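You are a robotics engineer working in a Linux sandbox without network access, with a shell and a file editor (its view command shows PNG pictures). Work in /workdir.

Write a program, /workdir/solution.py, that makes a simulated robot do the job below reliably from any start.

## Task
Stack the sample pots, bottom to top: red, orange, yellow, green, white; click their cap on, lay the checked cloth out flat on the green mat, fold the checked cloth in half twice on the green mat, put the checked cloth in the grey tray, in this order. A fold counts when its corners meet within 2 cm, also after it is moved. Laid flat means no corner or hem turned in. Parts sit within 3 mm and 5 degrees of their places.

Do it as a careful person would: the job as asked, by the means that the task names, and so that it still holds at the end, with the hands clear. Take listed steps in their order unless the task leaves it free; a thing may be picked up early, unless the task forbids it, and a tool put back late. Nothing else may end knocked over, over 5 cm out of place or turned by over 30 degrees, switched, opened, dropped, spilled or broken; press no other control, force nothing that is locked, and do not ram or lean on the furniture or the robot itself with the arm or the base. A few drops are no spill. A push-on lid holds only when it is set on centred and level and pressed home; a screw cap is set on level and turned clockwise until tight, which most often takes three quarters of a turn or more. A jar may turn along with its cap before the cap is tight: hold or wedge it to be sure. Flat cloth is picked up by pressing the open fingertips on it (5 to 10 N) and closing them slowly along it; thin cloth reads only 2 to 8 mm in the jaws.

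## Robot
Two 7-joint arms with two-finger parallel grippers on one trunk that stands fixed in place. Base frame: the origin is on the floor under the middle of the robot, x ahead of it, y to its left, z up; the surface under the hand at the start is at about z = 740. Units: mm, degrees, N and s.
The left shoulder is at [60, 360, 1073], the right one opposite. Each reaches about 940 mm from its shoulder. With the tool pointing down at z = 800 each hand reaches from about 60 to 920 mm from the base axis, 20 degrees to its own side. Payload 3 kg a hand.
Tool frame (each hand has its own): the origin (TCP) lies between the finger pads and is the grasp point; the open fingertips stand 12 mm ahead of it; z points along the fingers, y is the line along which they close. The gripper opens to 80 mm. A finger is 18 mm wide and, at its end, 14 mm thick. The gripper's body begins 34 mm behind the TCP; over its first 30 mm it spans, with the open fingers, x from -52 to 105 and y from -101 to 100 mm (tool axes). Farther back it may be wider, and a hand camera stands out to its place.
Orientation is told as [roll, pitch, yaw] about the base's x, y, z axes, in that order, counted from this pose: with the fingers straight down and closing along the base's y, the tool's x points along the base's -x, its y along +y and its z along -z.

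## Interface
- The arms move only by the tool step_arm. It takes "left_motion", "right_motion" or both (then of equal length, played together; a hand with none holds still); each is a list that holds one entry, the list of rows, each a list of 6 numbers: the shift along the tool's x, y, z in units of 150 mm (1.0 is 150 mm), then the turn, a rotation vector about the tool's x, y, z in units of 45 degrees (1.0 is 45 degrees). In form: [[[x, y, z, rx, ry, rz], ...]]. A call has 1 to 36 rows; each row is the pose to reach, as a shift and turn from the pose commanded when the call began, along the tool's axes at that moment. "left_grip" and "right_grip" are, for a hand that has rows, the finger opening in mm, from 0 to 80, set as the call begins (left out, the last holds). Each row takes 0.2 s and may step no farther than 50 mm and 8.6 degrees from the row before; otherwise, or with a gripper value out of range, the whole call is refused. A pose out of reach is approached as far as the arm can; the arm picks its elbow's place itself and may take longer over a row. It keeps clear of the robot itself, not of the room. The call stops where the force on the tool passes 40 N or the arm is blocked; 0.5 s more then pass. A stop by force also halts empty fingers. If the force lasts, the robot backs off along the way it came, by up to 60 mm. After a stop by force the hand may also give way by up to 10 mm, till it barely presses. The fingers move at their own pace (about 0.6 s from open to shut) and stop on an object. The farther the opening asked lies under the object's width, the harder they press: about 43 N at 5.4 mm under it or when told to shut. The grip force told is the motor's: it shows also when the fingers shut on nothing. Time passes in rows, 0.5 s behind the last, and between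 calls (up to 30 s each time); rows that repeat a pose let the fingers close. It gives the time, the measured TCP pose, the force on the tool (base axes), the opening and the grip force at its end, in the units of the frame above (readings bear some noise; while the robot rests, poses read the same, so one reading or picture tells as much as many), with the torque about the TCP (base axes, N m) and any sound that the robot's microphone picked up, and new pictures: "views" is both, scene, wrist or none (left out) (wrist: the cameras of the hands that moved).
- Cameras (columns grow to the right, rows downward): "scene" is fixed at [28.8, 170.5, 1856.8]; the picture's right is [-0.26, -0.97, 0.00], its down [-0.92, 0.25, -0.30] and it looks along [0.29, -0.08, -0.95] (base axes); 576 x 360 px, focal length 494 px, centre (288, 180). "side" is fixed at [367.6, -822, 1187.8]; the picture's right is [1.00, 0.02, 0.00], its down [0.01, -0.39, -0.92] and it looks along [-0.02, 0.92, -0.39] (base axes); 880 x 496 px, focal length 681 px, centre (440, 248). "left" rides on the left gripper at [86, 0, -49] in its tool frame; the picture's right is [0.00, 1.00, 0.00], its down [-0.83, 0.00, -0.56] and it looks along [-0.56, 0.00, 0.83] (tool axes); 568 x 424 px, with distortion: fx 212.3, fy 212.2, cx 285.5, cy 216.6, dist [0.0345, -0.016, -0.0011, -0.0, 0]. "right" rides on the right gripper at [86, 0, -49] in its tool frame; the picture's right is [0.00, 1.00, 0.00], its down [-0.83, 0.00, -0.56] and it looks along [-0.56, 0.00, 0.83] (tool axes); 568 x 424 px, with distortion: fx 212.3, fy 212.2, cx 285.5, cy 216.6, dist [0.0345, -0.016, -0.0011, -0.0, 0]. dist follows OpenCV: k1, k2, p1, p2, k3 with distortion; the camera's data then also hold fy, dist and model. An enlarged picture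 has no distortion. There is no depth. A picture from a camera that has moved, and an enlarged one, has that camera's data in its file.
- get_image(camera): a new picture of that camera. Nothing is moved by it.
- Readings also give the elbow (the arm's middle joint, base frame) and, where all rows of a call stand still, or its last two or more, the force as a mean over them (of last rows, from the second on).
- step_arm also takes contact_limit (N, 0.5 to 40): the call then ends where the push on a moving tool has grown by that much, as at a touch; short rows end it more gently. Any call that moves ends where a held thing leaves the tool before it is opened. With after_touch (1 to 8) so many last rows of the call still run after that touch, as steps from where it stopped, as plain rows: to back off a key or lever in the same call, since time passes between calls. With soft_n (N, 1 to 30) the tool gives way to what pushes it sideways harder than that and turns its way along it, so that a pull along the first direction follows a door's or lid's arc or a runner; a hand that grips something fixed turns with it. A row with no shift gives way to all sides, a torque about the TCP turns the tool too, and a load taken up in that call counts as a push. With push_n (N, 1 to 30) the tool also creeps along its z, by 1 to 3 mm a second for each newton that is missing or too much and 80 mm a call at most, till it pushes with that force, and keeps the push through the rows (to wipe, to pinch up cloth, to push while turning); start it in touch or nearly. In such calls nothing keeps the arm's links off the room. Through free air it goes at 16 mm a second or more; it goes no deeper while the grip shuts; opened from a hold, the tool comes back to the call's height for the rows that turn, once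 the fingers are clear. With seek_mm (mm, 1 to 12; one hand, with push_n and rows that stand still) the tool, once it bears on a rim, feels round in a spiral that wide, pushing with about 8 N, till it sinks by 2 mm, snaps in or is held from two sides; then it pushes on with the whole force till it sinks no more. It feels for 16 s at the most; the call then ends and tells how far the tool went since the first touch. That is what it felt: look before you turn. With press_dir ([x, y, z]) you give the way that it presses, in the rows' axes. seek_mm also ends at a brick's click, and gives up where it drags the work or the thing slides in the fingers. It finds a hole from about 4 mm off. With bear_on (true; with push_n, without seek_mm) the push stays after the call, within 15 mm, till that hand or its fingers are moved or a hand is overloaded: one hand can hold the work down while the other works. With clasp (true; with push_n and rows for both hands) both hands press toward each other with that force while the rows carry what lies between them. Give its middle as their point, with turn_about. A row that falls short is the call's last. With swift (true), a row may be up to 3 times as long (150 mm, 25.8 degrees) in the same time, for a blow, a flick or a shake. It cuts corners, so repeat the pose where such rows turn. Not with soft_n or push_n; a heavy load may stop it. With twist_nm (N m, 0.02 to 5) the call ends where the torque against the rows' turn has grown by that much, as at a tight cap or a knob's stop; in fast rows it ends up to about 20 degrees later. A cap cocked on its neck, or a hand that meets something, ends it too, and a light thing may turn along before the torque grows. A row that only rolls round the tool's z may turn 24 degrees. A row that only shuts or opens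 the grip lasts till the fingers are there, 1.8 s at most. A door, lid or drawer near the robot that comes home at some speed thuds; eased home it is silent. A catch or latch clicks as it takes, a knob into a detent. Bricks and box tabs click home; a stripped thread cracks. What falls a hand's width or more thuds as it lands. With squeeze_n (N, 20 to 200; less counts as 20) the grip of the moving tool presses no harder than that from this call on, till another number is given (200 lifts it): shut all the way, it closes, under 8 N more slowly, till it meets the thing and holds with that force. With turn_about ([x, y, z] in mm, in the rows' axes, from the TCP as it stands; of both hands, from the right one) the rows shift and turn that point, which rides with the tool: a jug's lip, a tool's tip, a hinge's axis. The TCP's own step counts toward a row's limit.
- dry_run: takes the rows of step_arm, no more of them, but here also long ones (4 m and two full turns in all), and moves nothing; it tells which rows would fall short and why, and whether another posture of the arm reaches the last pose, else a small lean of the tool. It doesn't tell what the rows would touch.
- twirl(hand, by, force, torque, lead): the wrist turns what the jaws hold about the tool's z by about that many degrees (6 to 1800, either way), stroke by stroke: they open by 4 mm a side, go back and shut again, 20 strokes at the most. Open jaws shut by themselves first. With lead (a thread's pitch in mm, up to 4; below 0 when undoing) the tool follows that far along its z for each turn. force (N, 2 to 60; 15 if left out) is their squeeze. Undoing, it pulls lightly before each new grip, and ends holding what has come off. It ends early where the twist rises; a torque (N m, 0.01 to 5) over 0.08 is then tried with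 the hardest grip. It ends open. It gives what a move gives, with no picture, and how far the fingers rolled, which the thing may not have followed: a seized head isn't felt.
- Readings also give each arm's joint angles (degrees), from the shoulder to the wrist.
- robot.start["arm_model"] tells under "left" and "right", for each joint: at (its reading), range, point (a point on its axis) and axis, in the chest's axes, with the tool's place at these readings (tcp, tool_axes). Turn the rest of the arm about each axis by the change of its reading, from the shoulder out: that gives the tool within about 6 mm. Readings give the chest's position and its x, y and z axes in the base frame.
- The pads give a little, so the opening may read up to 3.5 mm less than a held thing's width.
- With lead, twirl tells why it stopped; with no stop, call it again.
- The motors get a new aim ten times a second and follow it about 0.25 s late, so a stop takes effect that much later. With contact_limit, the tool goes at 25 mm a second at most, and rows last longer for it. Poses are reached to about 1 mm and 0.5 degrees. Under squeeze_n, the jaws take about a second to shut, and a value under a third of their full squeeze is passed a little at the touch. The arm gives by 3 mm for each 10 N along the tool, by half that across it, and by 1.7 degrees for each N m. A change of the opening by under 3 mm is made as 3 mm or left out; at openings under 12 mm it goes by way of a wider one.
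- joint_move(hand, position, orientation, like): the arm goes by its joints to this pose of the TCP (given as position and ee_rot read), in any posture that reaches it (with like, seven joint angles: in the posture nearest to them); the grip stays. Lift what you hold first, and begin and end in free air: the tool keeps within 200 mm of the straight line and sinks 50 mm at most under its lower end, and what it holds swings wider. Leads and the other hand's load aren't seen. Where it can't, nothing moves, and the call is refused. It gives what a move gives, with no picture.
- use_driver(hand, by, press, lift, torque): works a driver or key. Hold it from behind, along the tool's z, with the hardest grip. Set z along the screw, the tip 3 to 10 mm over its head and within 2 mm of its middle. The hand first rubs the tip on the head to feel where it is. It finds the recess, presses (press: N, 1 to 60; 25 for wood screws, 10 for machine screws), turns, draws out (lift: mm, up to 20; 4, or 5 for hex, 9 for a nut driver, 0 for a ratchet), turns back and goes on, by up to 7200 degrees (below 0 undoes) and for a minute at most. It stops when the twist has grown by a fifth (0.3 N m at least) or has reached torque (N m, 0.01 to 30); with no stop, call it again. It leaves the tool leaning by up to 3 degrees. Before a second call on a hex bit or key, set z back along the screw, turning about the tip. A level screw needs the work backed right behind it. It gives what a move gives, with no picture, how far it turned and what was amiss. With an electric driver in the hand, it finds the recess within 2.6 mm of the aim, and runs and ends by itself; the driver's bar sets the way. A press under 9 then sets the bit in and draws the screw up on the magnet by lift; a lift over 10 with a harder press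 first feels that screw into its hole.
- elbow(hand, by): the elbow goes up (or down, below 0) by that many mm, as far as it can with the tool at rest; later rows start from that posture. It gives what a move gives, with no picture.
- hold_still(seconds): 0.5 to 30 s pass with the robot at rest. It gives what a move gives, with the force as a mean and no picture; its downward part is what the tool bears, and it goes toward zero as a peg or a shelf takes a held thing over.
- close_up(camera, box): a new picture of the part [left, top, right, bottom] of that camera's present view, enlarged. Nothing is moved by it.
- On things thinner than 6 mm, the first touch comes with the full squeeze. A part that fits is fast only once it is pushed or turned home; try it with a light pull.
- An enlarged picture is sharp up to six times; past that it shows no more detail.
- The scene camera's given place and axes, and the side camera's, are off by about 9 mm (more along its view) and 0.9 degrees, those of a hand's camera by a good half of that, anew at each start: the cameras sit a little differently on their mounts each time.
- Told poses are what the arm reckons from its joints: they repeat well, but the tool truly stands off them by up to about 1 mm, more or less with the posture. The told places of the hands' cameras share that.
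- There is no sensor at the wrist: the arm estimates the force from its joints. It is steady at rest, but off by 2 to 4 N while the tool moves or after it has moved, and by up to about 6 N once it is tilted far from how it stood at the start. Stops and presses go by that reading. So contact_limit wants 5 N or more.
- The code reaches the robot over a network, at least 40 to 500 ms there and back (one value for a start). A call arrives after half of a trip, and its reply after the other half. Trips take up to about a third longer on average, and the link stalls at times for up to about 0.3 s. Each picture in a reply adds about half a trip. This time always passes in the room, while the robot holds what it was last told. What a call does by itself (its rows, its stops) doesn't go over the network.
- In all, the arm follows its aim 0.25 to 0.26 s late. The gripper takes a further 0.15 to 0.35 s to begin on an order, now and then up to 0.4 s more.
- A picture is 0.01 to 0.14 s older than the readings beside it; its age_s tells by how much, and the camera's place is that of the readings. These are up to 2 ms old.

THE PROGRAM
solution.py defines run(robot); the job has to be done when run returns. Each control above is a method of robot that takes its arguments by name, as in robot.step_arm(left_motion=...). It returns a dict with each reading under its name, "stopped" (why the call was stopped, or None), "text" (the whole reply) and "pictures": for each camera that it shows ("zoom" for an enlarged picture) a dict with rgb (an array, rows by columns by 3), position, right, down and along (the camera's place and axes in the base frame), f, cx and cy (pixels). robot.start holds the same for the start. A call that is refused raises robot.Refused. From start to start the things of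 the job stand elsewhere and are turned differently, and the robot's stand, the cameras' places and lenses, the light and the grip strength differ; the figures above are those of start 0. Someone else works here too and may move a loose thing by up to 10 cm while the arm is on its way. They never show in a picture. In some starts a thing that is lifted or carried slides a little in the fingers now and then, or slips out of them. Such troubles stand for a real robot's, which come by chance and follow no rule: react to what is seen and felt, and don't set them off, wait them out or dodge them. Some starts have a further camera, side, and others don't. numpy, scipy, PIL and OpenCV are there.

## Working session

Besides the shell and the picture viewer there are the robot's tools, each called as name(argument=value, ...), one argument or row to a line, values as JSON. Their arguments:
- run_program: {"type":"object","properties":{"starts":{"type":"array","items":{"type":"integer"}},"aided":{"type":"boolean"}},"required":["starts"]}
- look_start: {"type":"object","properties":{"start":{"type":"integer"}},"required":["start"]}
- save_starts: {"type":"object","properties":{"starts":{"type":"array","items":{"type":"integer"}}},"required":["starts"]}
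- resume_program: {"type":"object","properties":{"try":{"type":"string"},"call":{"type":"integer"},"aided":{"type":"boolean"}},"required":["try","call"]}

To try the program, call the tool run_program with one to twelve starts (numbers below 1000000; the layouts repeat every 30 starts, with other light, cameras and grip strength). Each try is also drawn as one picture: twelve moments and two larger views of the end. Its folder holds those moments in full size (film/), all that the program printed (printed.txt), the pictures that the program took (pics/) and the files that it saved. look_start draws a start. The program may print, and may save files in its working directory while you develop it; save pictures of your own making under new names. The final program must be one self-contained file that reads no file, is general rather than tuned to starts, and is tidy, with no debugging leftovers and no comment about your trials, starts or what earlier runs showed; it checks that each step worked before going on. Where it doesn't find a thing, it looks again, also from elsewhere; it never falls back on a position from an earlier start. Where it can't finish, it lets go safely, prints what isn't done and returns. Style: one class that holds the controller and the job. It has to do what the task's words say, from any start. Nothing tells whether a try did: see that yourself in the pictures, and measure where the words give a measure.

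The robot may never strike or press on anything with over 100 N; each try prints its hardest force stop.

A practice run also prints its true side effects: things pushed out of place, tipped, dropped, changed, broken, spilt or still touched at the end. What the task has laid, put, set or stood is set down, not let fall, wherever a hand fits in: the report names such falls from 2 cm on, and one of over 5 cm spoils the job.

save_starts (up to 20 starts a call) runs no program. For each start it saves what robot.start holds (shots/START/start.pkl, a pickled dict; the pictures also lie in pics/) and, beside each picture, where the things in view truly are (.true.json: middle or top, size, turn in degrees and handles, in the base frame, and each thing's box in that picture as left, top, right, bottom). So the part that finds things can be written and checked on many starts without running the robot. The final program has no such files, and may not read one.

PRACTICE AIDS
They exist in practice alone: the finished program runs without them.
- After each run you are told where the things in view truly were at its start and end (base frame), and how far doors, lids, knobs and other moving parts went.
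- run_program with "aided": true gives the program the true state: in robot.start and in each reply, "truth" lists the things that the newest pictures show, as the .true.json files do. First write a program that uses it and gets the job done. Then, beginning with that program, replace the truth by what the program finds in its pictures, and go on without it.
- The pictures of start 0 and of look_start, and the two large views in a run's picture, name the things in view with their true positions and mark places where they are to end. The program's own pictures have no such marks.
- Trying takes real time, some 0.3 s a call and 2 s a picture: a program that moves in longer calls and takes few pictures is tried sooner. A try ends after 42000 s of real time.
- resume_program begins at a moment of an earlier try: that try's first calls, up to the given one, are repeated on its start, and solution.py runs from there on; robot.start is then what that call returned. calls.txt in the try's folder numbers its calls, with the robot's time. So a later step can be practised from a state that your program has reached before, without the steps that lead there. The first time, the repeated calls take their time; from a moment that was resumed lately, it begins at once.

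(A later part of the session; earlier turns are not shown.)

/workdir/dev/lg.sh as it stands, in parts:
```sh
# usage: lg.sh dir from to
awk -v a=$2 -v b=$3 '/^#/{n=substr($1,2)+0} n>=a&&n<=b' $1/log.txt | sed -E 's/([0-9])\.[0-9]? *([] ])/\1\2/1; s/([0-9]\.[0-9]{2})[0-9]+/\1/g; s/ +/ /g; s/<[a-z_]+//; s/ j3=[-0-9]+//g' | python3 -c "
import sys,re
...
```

```bash
cd /workdir && for s in 30 37 45 49; do echo "== $s"; awk '/^DO fold_across/{f=1} f{print} f&&/^cloth/{exit}' runs/052_start$s/log.txt | sed -E 's/ +/ /g; s/<[a-z_]+//; s/ j3=[-0-9]+//g; s/^#[0-9]+ [0-9.]+ //; s/ \[[^]]*\] F/ F/' | awk '/^gather/{printf "%s %s %s|", $(NF-3),$(NF-1),$NF; next} {print}' | cut -c1-260 | grep -v -E "park|overview|hover"; done
```

```text
== 30
DO fold_across
edge left -0.5
press l[567.7 99.1 764.3] F0.6 o41.8 g0 
press l[567.3 99.1 754.3] F2.4 o41.8 g0 stopped in row 9 (left hand): 
press l[568. 99.1 753.9] F8.8 o41.5 g0 
753.7] o37.5 g1|753.8] o32.0 g0|754.2] o24.8 g3|754.2] o22.2 g1|754.7] o8.5 g5|754.6] o11.8 g0|754.7] o2.8 g23|carry l[565.3 427.7 812.5] F1.0 o2.8 g23 
edge left 17.0
carry l[565.3 461.2 763.2] F1.7 o2.8 g23 
turn_over l[565.5 461.1 762.8] F1.4 o14.8 g0 
turn_over l[564.7 493.7 758. ] F2.8 o14.5 g0 
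turn_over l[563.9 493.5 880.5] F-1.1 o14.8 g0 
cloth 0.265 [210 218 178 182] 0.993 [4, 4, 2] [[487, 496, 753], [491, 477, 753], [479, 497, 742], [481, 485, 748]] 0.26 top775 d[13, 13, 13, 13, 19, 25]
== 37
DO fold_across
edge left 3.5
press l[559.8 197.5 765.8] F0.7 o41.7 g0 
press l[559.9 197.7 753.7] F-0.1 o41.7 g0 stopped in row 11 (left hand): 
press l[560.1 197.5 753.5] F8.0 o41.4 g0 
753.3] o37.5 g0|753.3] o32.1 g0|753.6] o25.2 g1|753.5] o22.2 g0|753.7] o17.7 g0|] o9.6 g27|] o9.6 g27|carry l[571.9 523.6 812.1] F0.0 o6.3 g31 
edge left 12.0
carry l[572.9 561.1 762.2] F-0.6 o6.3 g31 
turn_over l[573. 561.2 762.1] F-0.7 o15.3 g0 
turn_over l[574.5 594.4 757.2] F1.0 o15.3 g0 
turn_over l[573.9 594.6 879.9] F-1.0 o15.3 g0 
cloth 0.307 [212 291 175 216] 0.9 [26, 15, 10] [[499, 594, 754], [464, 356, 741], [494, 593, 741], [481, 576, 745]] 0.3 top771 d[13, 21, 27, 220, 238, 240]
== 45
DO fold_across
edge left 1.5
press l[568.2 0. 766.1] F1.1 o41.6 g0 
press l[568. 0.2 753.7] F0.9 o41.6 g0 stopped in row 11 (left hand): 
press l[567.8 0.1 753.5] F7.0 o41.0 g0 
753.9] o37.0 g0|753.7] o32.1 g0|753.5] o27.3 g0|753.6] o21.6 g0|753.7] o17.0 g0|753.8] o10.5 g2|753.9] o7.8 g20|carry l[563.5 325.3 811.7] F0.8 o7.3 g19 
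edge left 16.5
carry l[563.6 358.4 762.5] F3.0 o7.3 g19 
turn_over l[563.5 358.4 762.4] F2.6 o15.4 g0 
turn_over l[563.2 391.3 758.6] F6.2 o15.4 g0 
turn_over l[563. 390.6 878.3] F0.6 o15.4 g0 
cloth 0.272 [218 210 189 182] 0.99 [11, 3, 3] [[472, 389, 744], [481, 385, 759], [490, 388, 746], [478, 385, 741]] 0.26 top760 d[7, 13, 16, 17, 18, 18]
== 49
DO fold_across
edge left 1.0
press l[566.5 198.2 766.2] F-0.7 o42.0 g0 
press l[566.3 198.7 754.1] F-0.4 o42.0 g0 stopped in row 10 (left hand): 
press l[566.4 198.7 753.9] F5.1 o42.0 g0 
753.9] o37.0 g0|753.9] o32.1 g0|753.7] o26.7 g2|753.8] o21.4 g2|] o17.2 g2|754.1] o11.5 g1|754.5] o2.9 g31|carry l[563.2 524.6 812.4] F-0.8 o2.9 g31 
edge left 18.5
carry l[562.8 555.7 762.5] F0.0 o2.7 g31 
turn_over l[562.8 555.8 762.4] F-0.6 o14.7 g0 
turn_over l[563.6 589. 758. ] F3.5 o14.7 g0 
turn_over l[562.4 589.3 880.1] F-1.2 o14.7 g0 
GIVEUP practice time is over
let_go l[562.5 588.8 880.2] F-0.7 o39.8 g0 r[ 473.8 -86.1 1049.5] [ 0.1 -0.1 0.1] F-0.2 o39.9 g0 
let_go l[562.5 588.8 880.2] F-0.6 o39.8 g0 r[ 473.8 -86.1 1049.5] [ 0.1 -0.1 0.1] F-0.1 o39.9 g0 
clear_hands r[ 473.8 -86.1 1049.5] F-0.1 o39.9 g0 
clear_hands l[ 494.1 643. 1050.3] F-0.8 o39.8 g0 
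```

```bash
cd /workdir && wc -l src/*.py && cat src/a_head.py src/b_cam.py src/e_core.py
```

```text
  111 src/a_head.py
  175 src/b_cam.py
   62 src/c_pots.py
  130 src/d_cloth.py
  132 src/e_core.py
  136 src/f_pots.py
  259 src/g_spread.py
  154 src/h_fold.py
    4 src/z_run.py
 1163 total
"""Stacks and caps the sample pots, then spreads the checked cloth, folds it twice and puts it in the tray.

Everything is found with the hand cameras, whose mounts are first calibrated on the grid of the mat.
Lengths are in mm, angles in degrees, and places in the base frame.
"""
from itertools import permutations

import cv2
import numpy as np
from scipy import ndimage, optimize
from scipy.spatial import cKDTree
from scipy.spatial.transform import Rotation

HANDS = ("left", "right")
SIDE = {"left": 1, "right": -1}
X, Y, Z = np.eye(3)
SHOULDER = {hand: 60 * X + 360 * SIDE[hand] * Y for hand in HANDS}
WRIST = 207.0           # how far the wrist is behind the TCP
SWIFT = 148.0           # the length of a row in a fling
FINGER_LINE = 0.24      # the fingers hide what lies lower than this in a hand picture (tangent of the angle)

TABLE = 740.0
MAT = np.array([440.0, 570.0])
MAT_GRID = 50.0
TRAY = np.array([229.0, 259.0])
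TRAY_RIM, TRAY_FLOOR = 30.0, 4.0

# The parts of the stack from the bottom up, with their looks as looks_of tells them.
PARTS = {"red": (1.0, 0.0, 0), "orange": (0.45, -0.5, 0), "yellow": (0.1, -0.75, 0), "green": (-0.15, -0.75, 0),
         "white": (0.08, -0.1, 0), "cap": (0.0, 0.0, 1)}
POT_RADIUS, POT_HEIGHT, CAP_HEIGHT, NESTING = 26.0, 40.0, 17.0, 6.0

LONG, SHORT, CHECK_PERIOD = 412.0, 352.0, 40.0
# The least and the greatest length and width that the cloth shows when it is roughly spread, and after each good fold.
SPREAD = (388, 328), (436, 376)
FOLDED = ((398, 338), (428, 368)), ((395, 170), (440, 189)), ((200, 170), (223, 193))
HEM_INSET = 30.0        # how far from its corners a hem is held
GAP = 8.0               # how far outside an edge the outer finger comes down for a pinch
PAT = 4.5               # the height at which the fingertips flatten cloth without bearing on the mat
CORNER_PITCH = {"left": 25, "right": 15}
# The way of a hand that casts hanging cloth out behind it: along the mat and above it, in lengths of the cloth.
CAST = ((0.59, 0.93), (0.41, 0.92), (0.22, 0.92), (0.04, 0.92), (0.22, 0.83), (1.0, 0.02))
STEPS = 90              # how often the cloth is looked at and handled before the job is given up


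class Setback(Exception):
    """A step did not work, but may be tried again."""


class GiveUp(Exception):
    """The job cannot be finished."""


# Geometry

def at(point, height):
    return np.array([point[0], point[1], height], float)


def unit(vector):
    return vector / np.linalg.norm(vector)


def apart(first, second):
    """The distance between points, seen from above."""
    return np.linalg.norm((first - second)[..., :2], axis=-1)


def heading(angle):
    return np.cos(np.radians(angle)) * X + np.sin(np.radians(angle)) * Y


def bearing(vector):
    return np.degrees(np.arctan2(vector[1], vector[0]))


def nearest_turn(angle, wanted, period):
    return wanted + (angle - wanted + period / 2) % period - period / 2


def turn(rotation_vector):
    return Rotation.from_rotvec(rotation_vector, degrees=True).as_matrix()


def turn_between(first, second):
    return Rotation.from_matrix(first.T @ second).as_rotvec(degrees=True)


def tool(yaw=0.0, pitch=0.0, roll=0.0):
    """The tool's axes; a positive pitch leans the hand so that its camera rises."""
    return Rotation.from_euler("xyz", [roll, pitch, yaw], degrees=True).as_matrix() @ np.diag([-1.0, 1.0, -1.0])


def pointed(axes, towards, angle):
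    """These axes, leaned so that the fingers point a little towards a level direction."""
    return turn(np.cross(-Z, towards) * angle) @ axes


def jaws_along(hand, point, direction):
    """The yaw within a hand's range at which its jaws close best along a level direction, and by how much it is off."""
    straight = bearing(point - SHOULDER[hand])
    yaw = nearest_turn(bearing(direction) + 90, straight + 69 * SIDE[hand], 180)
    skew = np.clip(yaw, straight - 122, straight + 122) - yaw
    return yaw + skew, skew


def tcp_over(point, axes):
    """Where the TCP is when the lowest edges of the fingertips are at this point."""
    return point - 12 * axes[:, 2] + 9 * axes[:, 0] * np.clip(10 * axes[2, 0], -1, 1)


# Pictures

def axes_of(picture):
    return np.array([picture["right"], picture["down"], picture["along"]], float).T


def lens_of(picture):
    matrix = np.array([[picture["f"], 0, picture["cx"] - 0.5],
                       [0, picture.get("fy", picture["f"]), picture["cy"] - 0.5],
                       [0, 0, 1.0]])
    return matrix, np.asarray(picture.get("dist", np.zeros(5)), float)


def remounted(picture, mount):
    """The picture with its camera shifted and turned by the six numbers of a mount's error."""
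    axes = axes_of(picture)
    right, down, along = (axes @ turn(mount[3:])).T
    return dict(picture, position=picture["position"] + axes @ mount[:3], right=right, down=down, along=along)


def project(picture, points):
    """The pixels of these points, and which of them are in free view."""
    local = (np.asarray(points, float) - picture["position"]) @ axes_of(picture)
    depth = np.maximum(local[..., 2], 1.0)
    x, y = local[..., 0] / depth, local[..., 1] / depth
    matrix, (k1, k2, p1, p2, k3) = lens_of(picture)
    r2 = np.minimum(x * x + y * y, 3.0)
    radial = 1 + r2 * (k1 + r2 * (k2 + r2 * k3))
    u = matrix[0, 0] * (x * radial + 2 * p1 * x * y + p2 * (r2 + 2 * x * x)) + matrix[0, 2]
    v = matrix[1, 1] * (y * radial + 2 * p2 * x * y + p1 * (r2 + 2 * y * y)) + matrix[1, 2]
    rows, cols = picture["rgb"].shape[:2]
    seen = (local[..., 2] > 1) & (u >= 0) & (u <= cols - 1) & (v >= 0) & (v <= rows - 1) & (y < FINGER_LINE)
    return np.stack([u, v], -1), seen


def colours_at(picture, points):
    """The colours that the picture shows at a two-dimensional array of points, and which are in free view."""
    pixels, seen = project(picture, points)
    return cv2.remap(picture["rgb"], pixels.astype(np.float32), None, cv2.INTER_LINEAR,
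                     borderMode=cv2.BORDER_REPLICATE), seen


def local_rays(picture, pixels):
    flat = cv2.undistortPoints(np.asarray(pixels, float).reshape(-1, 1, 2), *lens_of(picture))[:, 0]
    return np.c_[flat, np.ones(len(flat))]


def on_plane(picture, rays, height):
    ways = rays @ axes_of(picture).T
    return (picture["position"] + ways * ((height - picture["position"][2]) / np.minimum(ways[:, 2:], -1e-3)))[:, :2]


def level_grid(middle, reach, cell=1.0):
    """Points on a level plane round a middle; rows run along x and columns along y."""
    x, y = np.meshgrid(*(np.arange(-r, r + cell / 2, cell) for r in reach), indexing="ij")
    return middle + x[..., None] * X + y[..., None] * Y


def tints(rgb, blur=1.0):
    """How red and how blue each pixel is against its green, whatever its brightness."""
    light = np.log(cv2.GaussianBlur(rgb.astype(np.float32), (0, 0), blur) + 6)
    return light[..., 0] - light[..., 1], light[..., 2] - light[..., 1]


def disc(radius):
    return cv2.getStructuringElement(cv2.MORPH_ELLIPSE, (2 * radius + 1,) * 2)


def peak(values):
    return np.unravel_index(np.argmax(values), values.shape)


def correlate(values, pattern):
    return cv2.filter2D(values.astype(np.float32), -1, pattern.astype(np.float32), borderType=cv2.BORDER_CONSTANT)


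def edge_field(rgb, blur, faint):
    """Edge strength from 0 to 1 at each pixel, as a complex number whose angle is twice that of the edge's normal."""
    light = cv2.GaussianBlur(np.log(rgb.astype(np.float32) + 12), (0, 0), blur)
    light -= 0.5 * light.mean(2, keepdims=True)
    slope = np.gradient(light, axis=1) + 1j * np.gradient(light, axis=0)
    return (slope ** 2).sum(2) / ((np.abs(slope) ** 2).sum(2) + faint ** 2)


def match_edges(field, outline):
    """For each place, the share of an outline, given like an edge field, that is found there."""
    return (correlate(field.real, outline.real) + correlate(field.imag, outline.imag)) / np.abs(outline).sum()


# Mat and tray

def mat_coloured(rgb):
    red, blue = tints(rgb, 2.0)
    return (red < -0.12) & (blue < -0.06)


def outside(points, middle, angle, size):
    """How far points lie outside a level rectangle, seen from above; negative within it."""
    return (np.abs((points - middle) @ turn(angle * Z))[..., :2] - size / 2).max(-1)


def find_mat(picture):
    """The middle of the green rectangle that has no green round about, or None."""
    grid = level_grid(at(picture["position"], TABLE), MAT, 3)
    rgb, seen = colours_at(picture, grid)
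    distance = outside(level_grid(0 * Z, (360, 360), 3), 0 * Z, 0, MAT)
    pattern = -distance * np.exp(-(distance / 16) ** 2)
    match = correlate(np.where(mat_coloured(rgb), 1, -1) * seen, pattern) / np.abs(pattern).sum()
    return grid[peak(match)] if match.max() > 0.5 else None


def find_tray(picture, middle):
    """The middle, turn and size of the rectangle of edges that is the tray's rim, or None."""
    grid = level_grid(middle + TRAY_RIM * Z, (270, 290), 2)
    rgb, seen = colours_at(picture, grid)
    field = edge_field(rgb, 0.7, 0.03) * seen
    best, clearest = None, 0.52
    for angle in range(-30, 31):
        distance = outside(level_grid(0 * Z, (180, 180), 2), 0 * Z, angle, TRAY)
        normal = np.gradient(distance, axis=1) + 1j * np.gradient(distance, axis=0)
        match = match_edges(field, np.exp(2j * np.angle(normal) - (distance / 2) ** 2))
        if match.max() > clearest:
            best, clearest = (grid[peak(match)], angle, TRAY), match.max()
    return best


def grid_lines(picture, mat):
    """Rays to points on the thin pale lines of the mat, and the base axis that each line runs across."""
    grey = np.log(picture["rgb"].astype(np.float32).sum(2) + 20)
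    d = {order: ndimage.gaussian_filter(grey, 1.3, order=order) for order in ((0, 1), (1, 0), (0, 2), (2, 0), (1, 1))}
    angle = 0.5 * np.arctan2(-2 * d[1, 1], d[2, 0] - d[0, 2])
    nx, ny = np.cos(angle), np.sin(angle)
    curve = d[0, 2] * nx * nx + 2 * d[1, 1] * nx * ny + d[2, 0] * ny * ny
    shift = -(d[0, 1] * nx + d[1, 0] * ny) / np.minimum(curve, -1e-6)
    inside = cv2.erode(mat_coloured(picture["rgb"]).astype(np.uint8), disc(4)) > 0
    v, u = np.nonzero(inside & (curve < -0.022) & (np.abs(shift) < 0.55))
    if not len(v):
        return np.zeros((0, 3)), np.zeros(0, int)
    normals = np.c_[nx[v, u], ny[v, u]]
    pixels = np.c_[u, v] + normals * shift[v, u][:, None]
    rays = local_rays(picture, pixels)
    places = on_plane(picture, rays, TABLE)
    ways = np.abs(on_plane(picture, local_rays(picture, pixels + normals[:, ::-1] * [1, -1]), TABLE) - places)
    steep = np.linalg.norm(places - picture["position"][:2], axis=1) < 1.3 * (picture["position"][2] - TABLE)
    on_mat = (np.abs(places - mat[:2]) < MAT / 2 - 15).all(1)
    good = np.nonzero(on_mat & steep & (ways.min(1) < 0.2 * ways.max(1)))[0]
    good = good[::max(1, len(good) // 500)]
    return rays[good], ways[good].argmin(1)


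def fit_mounts(views, mat):
    """The mount errors that bring the grid lines of all (hand, picture) views together, and the worst misfit."""
    lines = [(HANDS.index(hand), picture, *grid_lines(picture, mat)) for hand, picture in views]
    if min(len(rays) for _, _, rays, _ in lines) < 60:
        return None, np.inf

    def misfits(values):
        pitch = MAT_GRID + values[15]
        for index, picture, rays, across in lines:
            places = on_plane(remounted(picture, values[6 * index:6 * index + 6]), rays, TABLE + values[16])
            places = (places - mat[:2]) @ turn(values[14] * Z)[:2, :2] - values[12:14]
            yield (places[np.arange(len(across)), across] + pitch / 2) % pitch - pitch / 2

    def residuals(values):
        return np.concatenate([*misfits(values), values[:12] * np.tile([0.1, 0.1, 0.1, 1, 1, 1], 2)])

    values = np.zeros(17)
    phases = np.exp(2j * np.pi * residuals(values)[:-12] / MAT_GRID)
    across = np.concatenate([line[3] for line in lines])
    values[12:14] = [np.angle(phases[across == axis].sum()) * MAT_GRID / (2 * np.pi) for axis in (0, 1)]
    for scale in (5, 0.7):
        values = optimize.least_squares(residuals, values, loss="cauchy", f_scale=scale).x
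    return dict(zip(HANDS, values[:12].reshape(2, 6))), max(np.median(np.abs(m)) for m in misfits(values))


class Job:
    """The controller of both arms and the job that it does."""

    def __init__(self, robot):
        self.robot = robot
        self.state = robot.start
        self.aim = {hand: self.pose(hand) for hand in HANDS}
        self.mount = {hand: np.zeros(6) for hand in HANDS}
        self.mat = self.tray = None
        self.stack = []
        self.corners = []
        self.misses = []
        self.flings = self.lays = self.smoothings = self.folds = 0

    # Moving

    def pose(self, hand):
        roll, pitch, yaw = self.state[hand + "_ee_rot"]
        return np.array(self.state[hand + "_position"], float), tool(yaw, pitch, roll)

    def place(self, hand):
        return self.pose(hand)[0]

    def opening(self, hand):
        return self.state[hand + "_opening"]

    def rows_through(self, ways, step):
        """Evenly spaced poses that take each hand through its waypoints, all hands in step."""
        rows = {hand: [self.aim[hand]] for hand in ways}
        for goals in zip(*ways.values()):
            legs = {hand: (*rows[hand][-1], point - rows[hand][-1][0], turn_between(rows[hand][-1][1], axes))
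                    for hand, (point, axes) in zip(ways, goals)}
            count = max(max(np.linalg.norm(shift) / step, np.linalg.norm(spin) / (24 if step == SWIFT else 8))
                        for _, _, shift, spin in legs.values())
            shares = np.linspace(0, 1, max(1, int(np.ceil(count))) + 1)[1:]
            for hand, (point, axes, shift, spin) in legs.items():
                rows[hand] += [(point + share * shift, axes @ turn(share * spin)) for share in shares]
        return {hand: poses[1:] for hand, poses in rows.items()}

    def move(self, ways, step=40.0, grip=None, rest=0, pressing=False, **options):
        """Takes hands to a (point, axes) pose or through a list of them; returns why it stopped early, or None."""
        ways = {hand: way if isinstance(way, list) else [way] for hand, way in ways.items()}
        rows = self.rows_through({hand: way + way[-1:] * rest for hand, way in ways.items()}, step)
        if grip is not None:
            options.update({hand + "_grip": float(grip) for hand in ways})
        for first in range(0, len(next(iter(rows.values()))), 36):
            for hand in ways:
                origin, frame = self.aim[hand]
                part = rows[hand][first:first + 36]
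                options[hand + "_motion"] = [[[*map(float, (point - origin) @ frame / 150),
                                               *map(float, turn_between(frame, axes) / 45)] for point, axes in part]]
                self.aim[hand] = part[-1]
            self.state = self.robot.step_arm(swift=step == SWIFT, **options)
            for hand in ways:
                (point, axes), (aimed_point, aimed_axes) = self.pose(hand), self.aim[hand]
                astray = np.linalg.norm(point - aimed_point) > 2 or np.linalg.norm(turn_between(axes, aimed_axes)) > 1
                if self.state["stopped"] or (astray and not pressing):
                    self.aim[hand] = point, axes
            if self.state["stopped"]:
                break
        return self.state["stopped"]

    def travel(self, ways, **options):
        """A move that nothing should stop."""
        stopped = self.move(ways, **options)
        if stopped:
            raise Setback(stopped)

    def shifted(self, hand, shift):
        return self.aim[hand][0] + shift, self.aim[hand][1]

    def raised(self, hand, height):
        return self.shifted(hand, Z * max(0.0, height - self.aim[hand][0][2]))

    def set_grip(self, hands, opening, **options):
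        return self.move({hand: self.aim[hand] for hand in hands}, grip=opening, **options)

    def untwist(self, hand):
        """Brings the elbow back up if the arm has swung it aside to reach a place near its shoulder."""
        if abs(self.state[hand + "_joint angles"][2]) > 45:
            like = [bearing(self.place(hand) - SHOULDER[hand]), 0, 0, 120, 0, 60, 0]
            try:
                self.state = self.robot.joint_move(hand=hand, position=self.state[hand + "_position"],
                                                   orientation=self.state[hand + "_ee_rot"], like=[*map(float, like)])
            except self.robot.Refused:
                return
            self.aim[hand] = self.pose(hand)

    # Looking

    def picture(self, hand, box=None):
        reply = self.robot.close_up(camera=hand, box=box) if box else self.robot.get_image(camera=hand)
        return remounted(next(iter(reply["pictures"].values())), self.mount[hand])

    def get_bearings(self):
        """Finds the mat and calibrates both hand cameras on its grid."""
        aside = at((500, -330), 1080), tool()
        for y in (300, 450, 150):
            self.travel({"left": (at((580, y), 1130), tool(0, 24)), "right": aside}, grip=80)
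            overview = self.picture("left")
            self.mat = find_mat(overview)
            if self.mat is not None:
                break
        else:
            raise GiveUp("the green mat was not found")
        stations = {"left": [(120, 0, 260, tool(0, 30)), (80, 60, 160, tool(70)), (80, 0, 160, tool()),
                             (80, -30, 160, tool(-90))],
                    "right": [(-20, -220, 240, tool(40, 25)), (-50, -200, 160, tool(120)),
                              (-20, -200, 160, tool(-30))]}
        for shift in (0 * X, 30 * X + 20 * Z):
            views = []
            for hand, poses in stations.items():
                for *offset, axes in poses:
                    self.travel({hand: (self.mat + offset + shift, axes)})
                    views.append((hand, self.picture(hand)))
                self.park(hand)
            mounts, misfit = fit_mounts(views, self.mat)
            if misfit < 0.8:
                self.mount = mounts
                refined = find_mat(remounted(overview, mounts["left"]))
                self.mat = self.mat if refined is None else refined
                return
        raise GiveUp("the hand cameras could not be calibrated")

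    def berth(self, hand):
        return self.mat + ([0, 250, 310] if hand == "left" else [-20, -480, 310]), tool()

    def park(self, *hands):
        for hand in hands:
            self.travel({hand: [self.raised(hand, 880), self.berth(hand)]})
            self.untwist(hand)
```

```bash
cd /workdir && cat src/c_pots.py src/f_pots.py
```

```text
# Pots and cap

def looks_of(picture, top):
    """How red and how blue the rim round a top is, and 1 if its middle is black, else 0."""
    round_it = np.array([heading(angle) for angle in range(0, 360, 6)])
    middle, rim, beside = np.log(colours_at(picture, top + np.array([12, 24.3, 34])[:, None, None] * round_it)[0] + 6.0)
    red, _, blue = np.median(rim - rim[:, [1]], axis=0)
    return np.array([red, blue, np.median(middle.max(1)) < np.percentile(beside[:, 1], 70) - 0.15])


def find_rims(picture, middle, reach):
    """The round tops of a pot's size on the level of the middle, the clearest first."""
    grid = level_grid(middle, np.add(reach, POT_RADIUS + 4))
    rgb, seen = colours_at(picture, grid)
    offset = np.arange(-30, 31)[None, :] + 1j * np.arange(-30, 31)[:, None]
    ring = np.exp(2j * np.angle(offset) - (np.abs(offset) - POT_RADIUS) ** 2)
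    match = match_edges(edge_field(rgb, 0.8, 0.03) * seen, ring)
    peaks = (match > 0.62) & (match == ndimage.maximum_filter(match, 61))
    return list(grid[peaks][np.argsort(-match[peaks])])


def find_parts(picture, middle, reach):
    """The top and the looks of each pot, and of the cap, that stands on the level of the middle."""
    for height in (POT_HEIGHT, CAP_HEIGHT):
        for top in find_rims(picture, middle + height * Z, reach):
            looks = looks_of(picture, top)
            if looks[2] == (height == CAP_HEIGHT):
                yield top, looks


def name_parts(parts, names):
    """Gives these names to the parts whose looks suit them best when all are taken together."""
    if not parts:
        return {}
    misfit = np.array([[np.linalg.norm(looks - PARTS[name]) for _, looks in parts] for name in names])
    return {names[row]: parts[col][0] for row, col in zip(*optimize.linear_sum_assignment(np.minimum(misfit, 0.5) ** 2))
            if misfit[row, col] < 0.5}


def fit_rim(picture, name, top, reach):
    """The shift of a top, within this reach, at which the visible edges of its rim fit the picture best."""
    out = np.array([heading(angle) for angle in range(0, 360, 8)])
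    facing = (out @ (picture["position"] - top) > POT_RADIUS)[:, None]
    if name == "cap":
        points = POT_RADIUS * out - np.where(facing, 11, 3) * Z
    else:
        points = np.r_[POT_RADIUS * out - 8 * facing * Z, 22.5 * out - 6 * ~facing * Z]
    points = top + np.stack([points, points + 0.01 * np.cross(Z, points)])
    field = edge_field(picture["rgb"], 1.2, 0.02)
    scale = picture["f"] / np.linalg.norm(picture["position"] - top)
    best, spans = np.zeros(3), np.array(reach, float)
    for _ in range(6):
        smooth = ndimage.gaussian_filter(field, max(1.0, scale * spans[0] / 8))
        steps = np.meshgrid(*(np.linspace(-span, span, 7) if span else [0] for span in spans))
        tries = best + np.stack(steps, -1).reshape(-1, 3)
        pixels = project(picture, points[:, None] + tries[:, None])[0]
        found = ndimage.map_coordinates(smooth, [pixels[0, ..., 1], pixels[0, ..., 0]], order=1)
        clearness = -(found * np.exp(-2j * np.angle((pixels[1] - pixels[0]) @ [1, 1j]))).real.mean(1)
        best, spans = tries[clearness.argmax()], spans / 2
    return best


    # The pots

    def survey(self, *offsets):
        """Brings the right hand's camera over one place after the other, given from the mat, and yields them."""
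        for offset in offsets:
            middle = self.mat + at(offset, 0)
            self.travel({"right": [self.raised("right", 990), (middle + [60, -20, 300], tool(0, 28))]}, grip=80)
            self.untwist("right")
            yield middle

    def locate_tray(self):
        for middle in self.survey((100, -420), (30, -380), (130, -330)):
            self.tray = find_tray(self.picture("right"), middle)
            if self.tray:
                return
        raise GiveUp("the grey tray was not found")

    def locate_parts(self, names):
        """The tops of the parts that are still loose; the first of the names has to be among them."""
        parts = []
        for middle in self.survey((-80, -400), (100, -440), (-100, -200), (-160, -470)):
            for top, looks in find_parts(self.picture("right", [130, 20, 440, 250]), middle, (200, 260)):
                known = [other for other, _ in parts] + self.stack[:1]
                if all(np.linalg.norm((top - other)[:2]) > 45 for other in known):
                    parts.append((top + TRAY_FLOOR * Z * (outside(top, *self.tray) < 0), looks))
            tops = name_parts(parts, names)
            if len(tops) == len(names):
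                return tops
        raise Setback("not all loose pots were found")

    def room_round(self, points, tops):
        """How far these points are from the tray's rim and from the pots with these tops."""
        return min([np.abs(outside(points, *self.tray) + 3).min() - 3]
                   + [np.linalg.norm((points - top)[..., :2], axis=-1).min() - POT_RADIUS for top in tops])

    def sight(self, name, top, axes):
        """Measures a top from close by, always from the same place beside it so that errors cancel.

        Returns its place on the expected level, and how much higher it seems to be.
        """
        self.travel({"right": (top - 50 * axes[:, 0] + 70 * Z, axes)})
        picture = self.picture("right", [175, 60, 395, 225])
        rims = find_rims(picture, top, (12, 12))
        if not rims or np.linalg.norm(rims[0] - top) > 12:
            raise Setback(f"the {name} part is not where it was")
        return (rims[0] + fit_rim(picture, name, rims[0], (3, 3, 0)), fit_rim(picture, name, rims[0], (4, 4, 8))[2])

    def take_part(self, name, top, axes):
        """Grips a part by its rim and lifts it clear of the others; returns where the TCP is from its top."""
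        self.travel({"right": [(top + 45 * Z, axes), (top + 18 * Z, axes)]}, step=25, grip=64, squeeze_n=50)
        self.travel({"right": (top + (1.0 if name == "cap" else -8.0) * Z, axes)}, step=4, contact_limit=8)
        hold = self.place("right") - top
        self.set_grip(["right"], 0, rest=3)
        if abs(self.opening("right") - 2 * POT_RADIUS + 1) > 3:
            raise Setback(f"the {name} part is not in the jaws")
        self.travel({"right": self.shifted("right", 52 * Z)}, step=15)
        return hold - (hold @ axes[:, 1]) * axes[:, 1]

    def lower_part(self, seat, axes):
        """Lowers the held part until it bears; returns how far above its seat the TCP then is."""
        self.travel({"right": [(at(seat, self.aim["right"][0][2]), axes), (seat + 18 * Z, axes)]}, step=20)
        aim = at(self.aim["right"][0] + seat - self.place("right"), seat[2])
        stopped = self.move({"right": [(aim + 12 * Z, axes), (aim - 8 * Z, axes)]}, step=1.5, contact_limit=6)
        if not stopped or self.opening("right") < 40:
            raise Setback("the part did not come to bear")
        return self.place("right")[2] - seat[2]

    def release_part(self):
        self.set_grip(["right"], 66, rest=2)
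        self.move({"right": self.shifted("right", 50 * Z)}, step=20)

    def carry_part(self, point, axes):
        """Carries the held part level and low, and changes its height only beside the stack."""
        here = self.aim["right"][0]
        beside = max(here, point, key=lambda end: end[0]) - 110 * X
        self.travel({"right": [(at(beside, here[2]), axes), (at(beside, point[2]), axes), (point, axes)]}, step=30)

    def click_cap(self):
        """Presses down on the cap; tells whether it was heard to snap in."""
        before = self.aim["right"]
        for force in (24, 33):
            self.move({"right": self.shifted("right", -25 * Z)}, step=1, contact_limit=force, pressing=True)
            heard = self.state["text"].partition("heard")[2]
            self.move({"right": before}, step=5)
            if "snap" in heard or "click" in heard:
                return True
        return False

    def add_part(self, names):
        """Puts the first of the loose parts on the stack, which is built behind the tray, out of the cloth's way."""
        name, stack_axes = names[0], tool(-50)
        height = CAP_HEIGHT if name == "cap" else POT_HEIGHT
        others = self.locate_parts(names)
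        home = others.pop(name)
        fingers = np.array([(x, y, 0) for x in (-9, 9) for y in (-50, -33, 33, 50)])
        home_axes = max((tool(yaw) for yaw in sorted(range(-75, 91, 15), key=abs)),
                        key=lambda axes: min(10, self.room_round(home + fingers @ axes.T, others.values())))
        home = self.sight(name, home, home_axes)[0]
        if self.stack:
            goal = self.stack[-1] + (height - NESTING) * Z
        else:
            sites = [self.mat + [x, y, POT_HEIGHT] for y in (-510, -400) for x in (255, 280)]
            goal = max(sites, key=lambda site: min(55, self.room_round(site, others.values())))
        hold = self.take_part(name, home, home_axes)
        self.carry_part(goal + 45 * Z, stack_axes)
        if self.stack:
            self.stack[-1] = self.sight("topmost", self.stack[-1], stack_axes)[0]
            goal = at(self.stack[-1] + np.clip(self.stack[0] - self.stack[-1], -0.3, 0.3), goal[2])
        short = self.lower_part(goal + hold, stack_axes)
        if short < (4.5 if name == "cap" else 2.5) or not self.stack:
            clicked = name != "cap" or self.click_cap()
            self.release_part()
            top, rise = self.sight(name, goal, stack_axes)
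            if not self.stack or (clicked and np.linalg.norm(top - goal) < 2.5 and abs(rise) < 4):
                self.stack.append(top)
                return
            hold = self.take_part(name, top, stack_axes)
        self.travel({"right": self.raised("right", goal[2] + 30)}, step=15)
        rest = at(self.tray[0], TABLE + TRAY_FLOOR + height)
        self.carry_part(rest + 50 * Z, stack_axes)
        self.lower_part(rest + hold, stack_axes)
        raise Setback(f"the {name} part did not settle in its seat")

    def stack_pots(self):
        self.locate_tray()
        names = list(PARTS)
        for index in range(len(names)):
            for _ in range(10):
                try:
                    self.add_part(names[index:])
                    break
                except Setback as reason:
                    self.release_part()
            else:
                raise GiveUp(f"the {names[index]} part could not be stacked")
```

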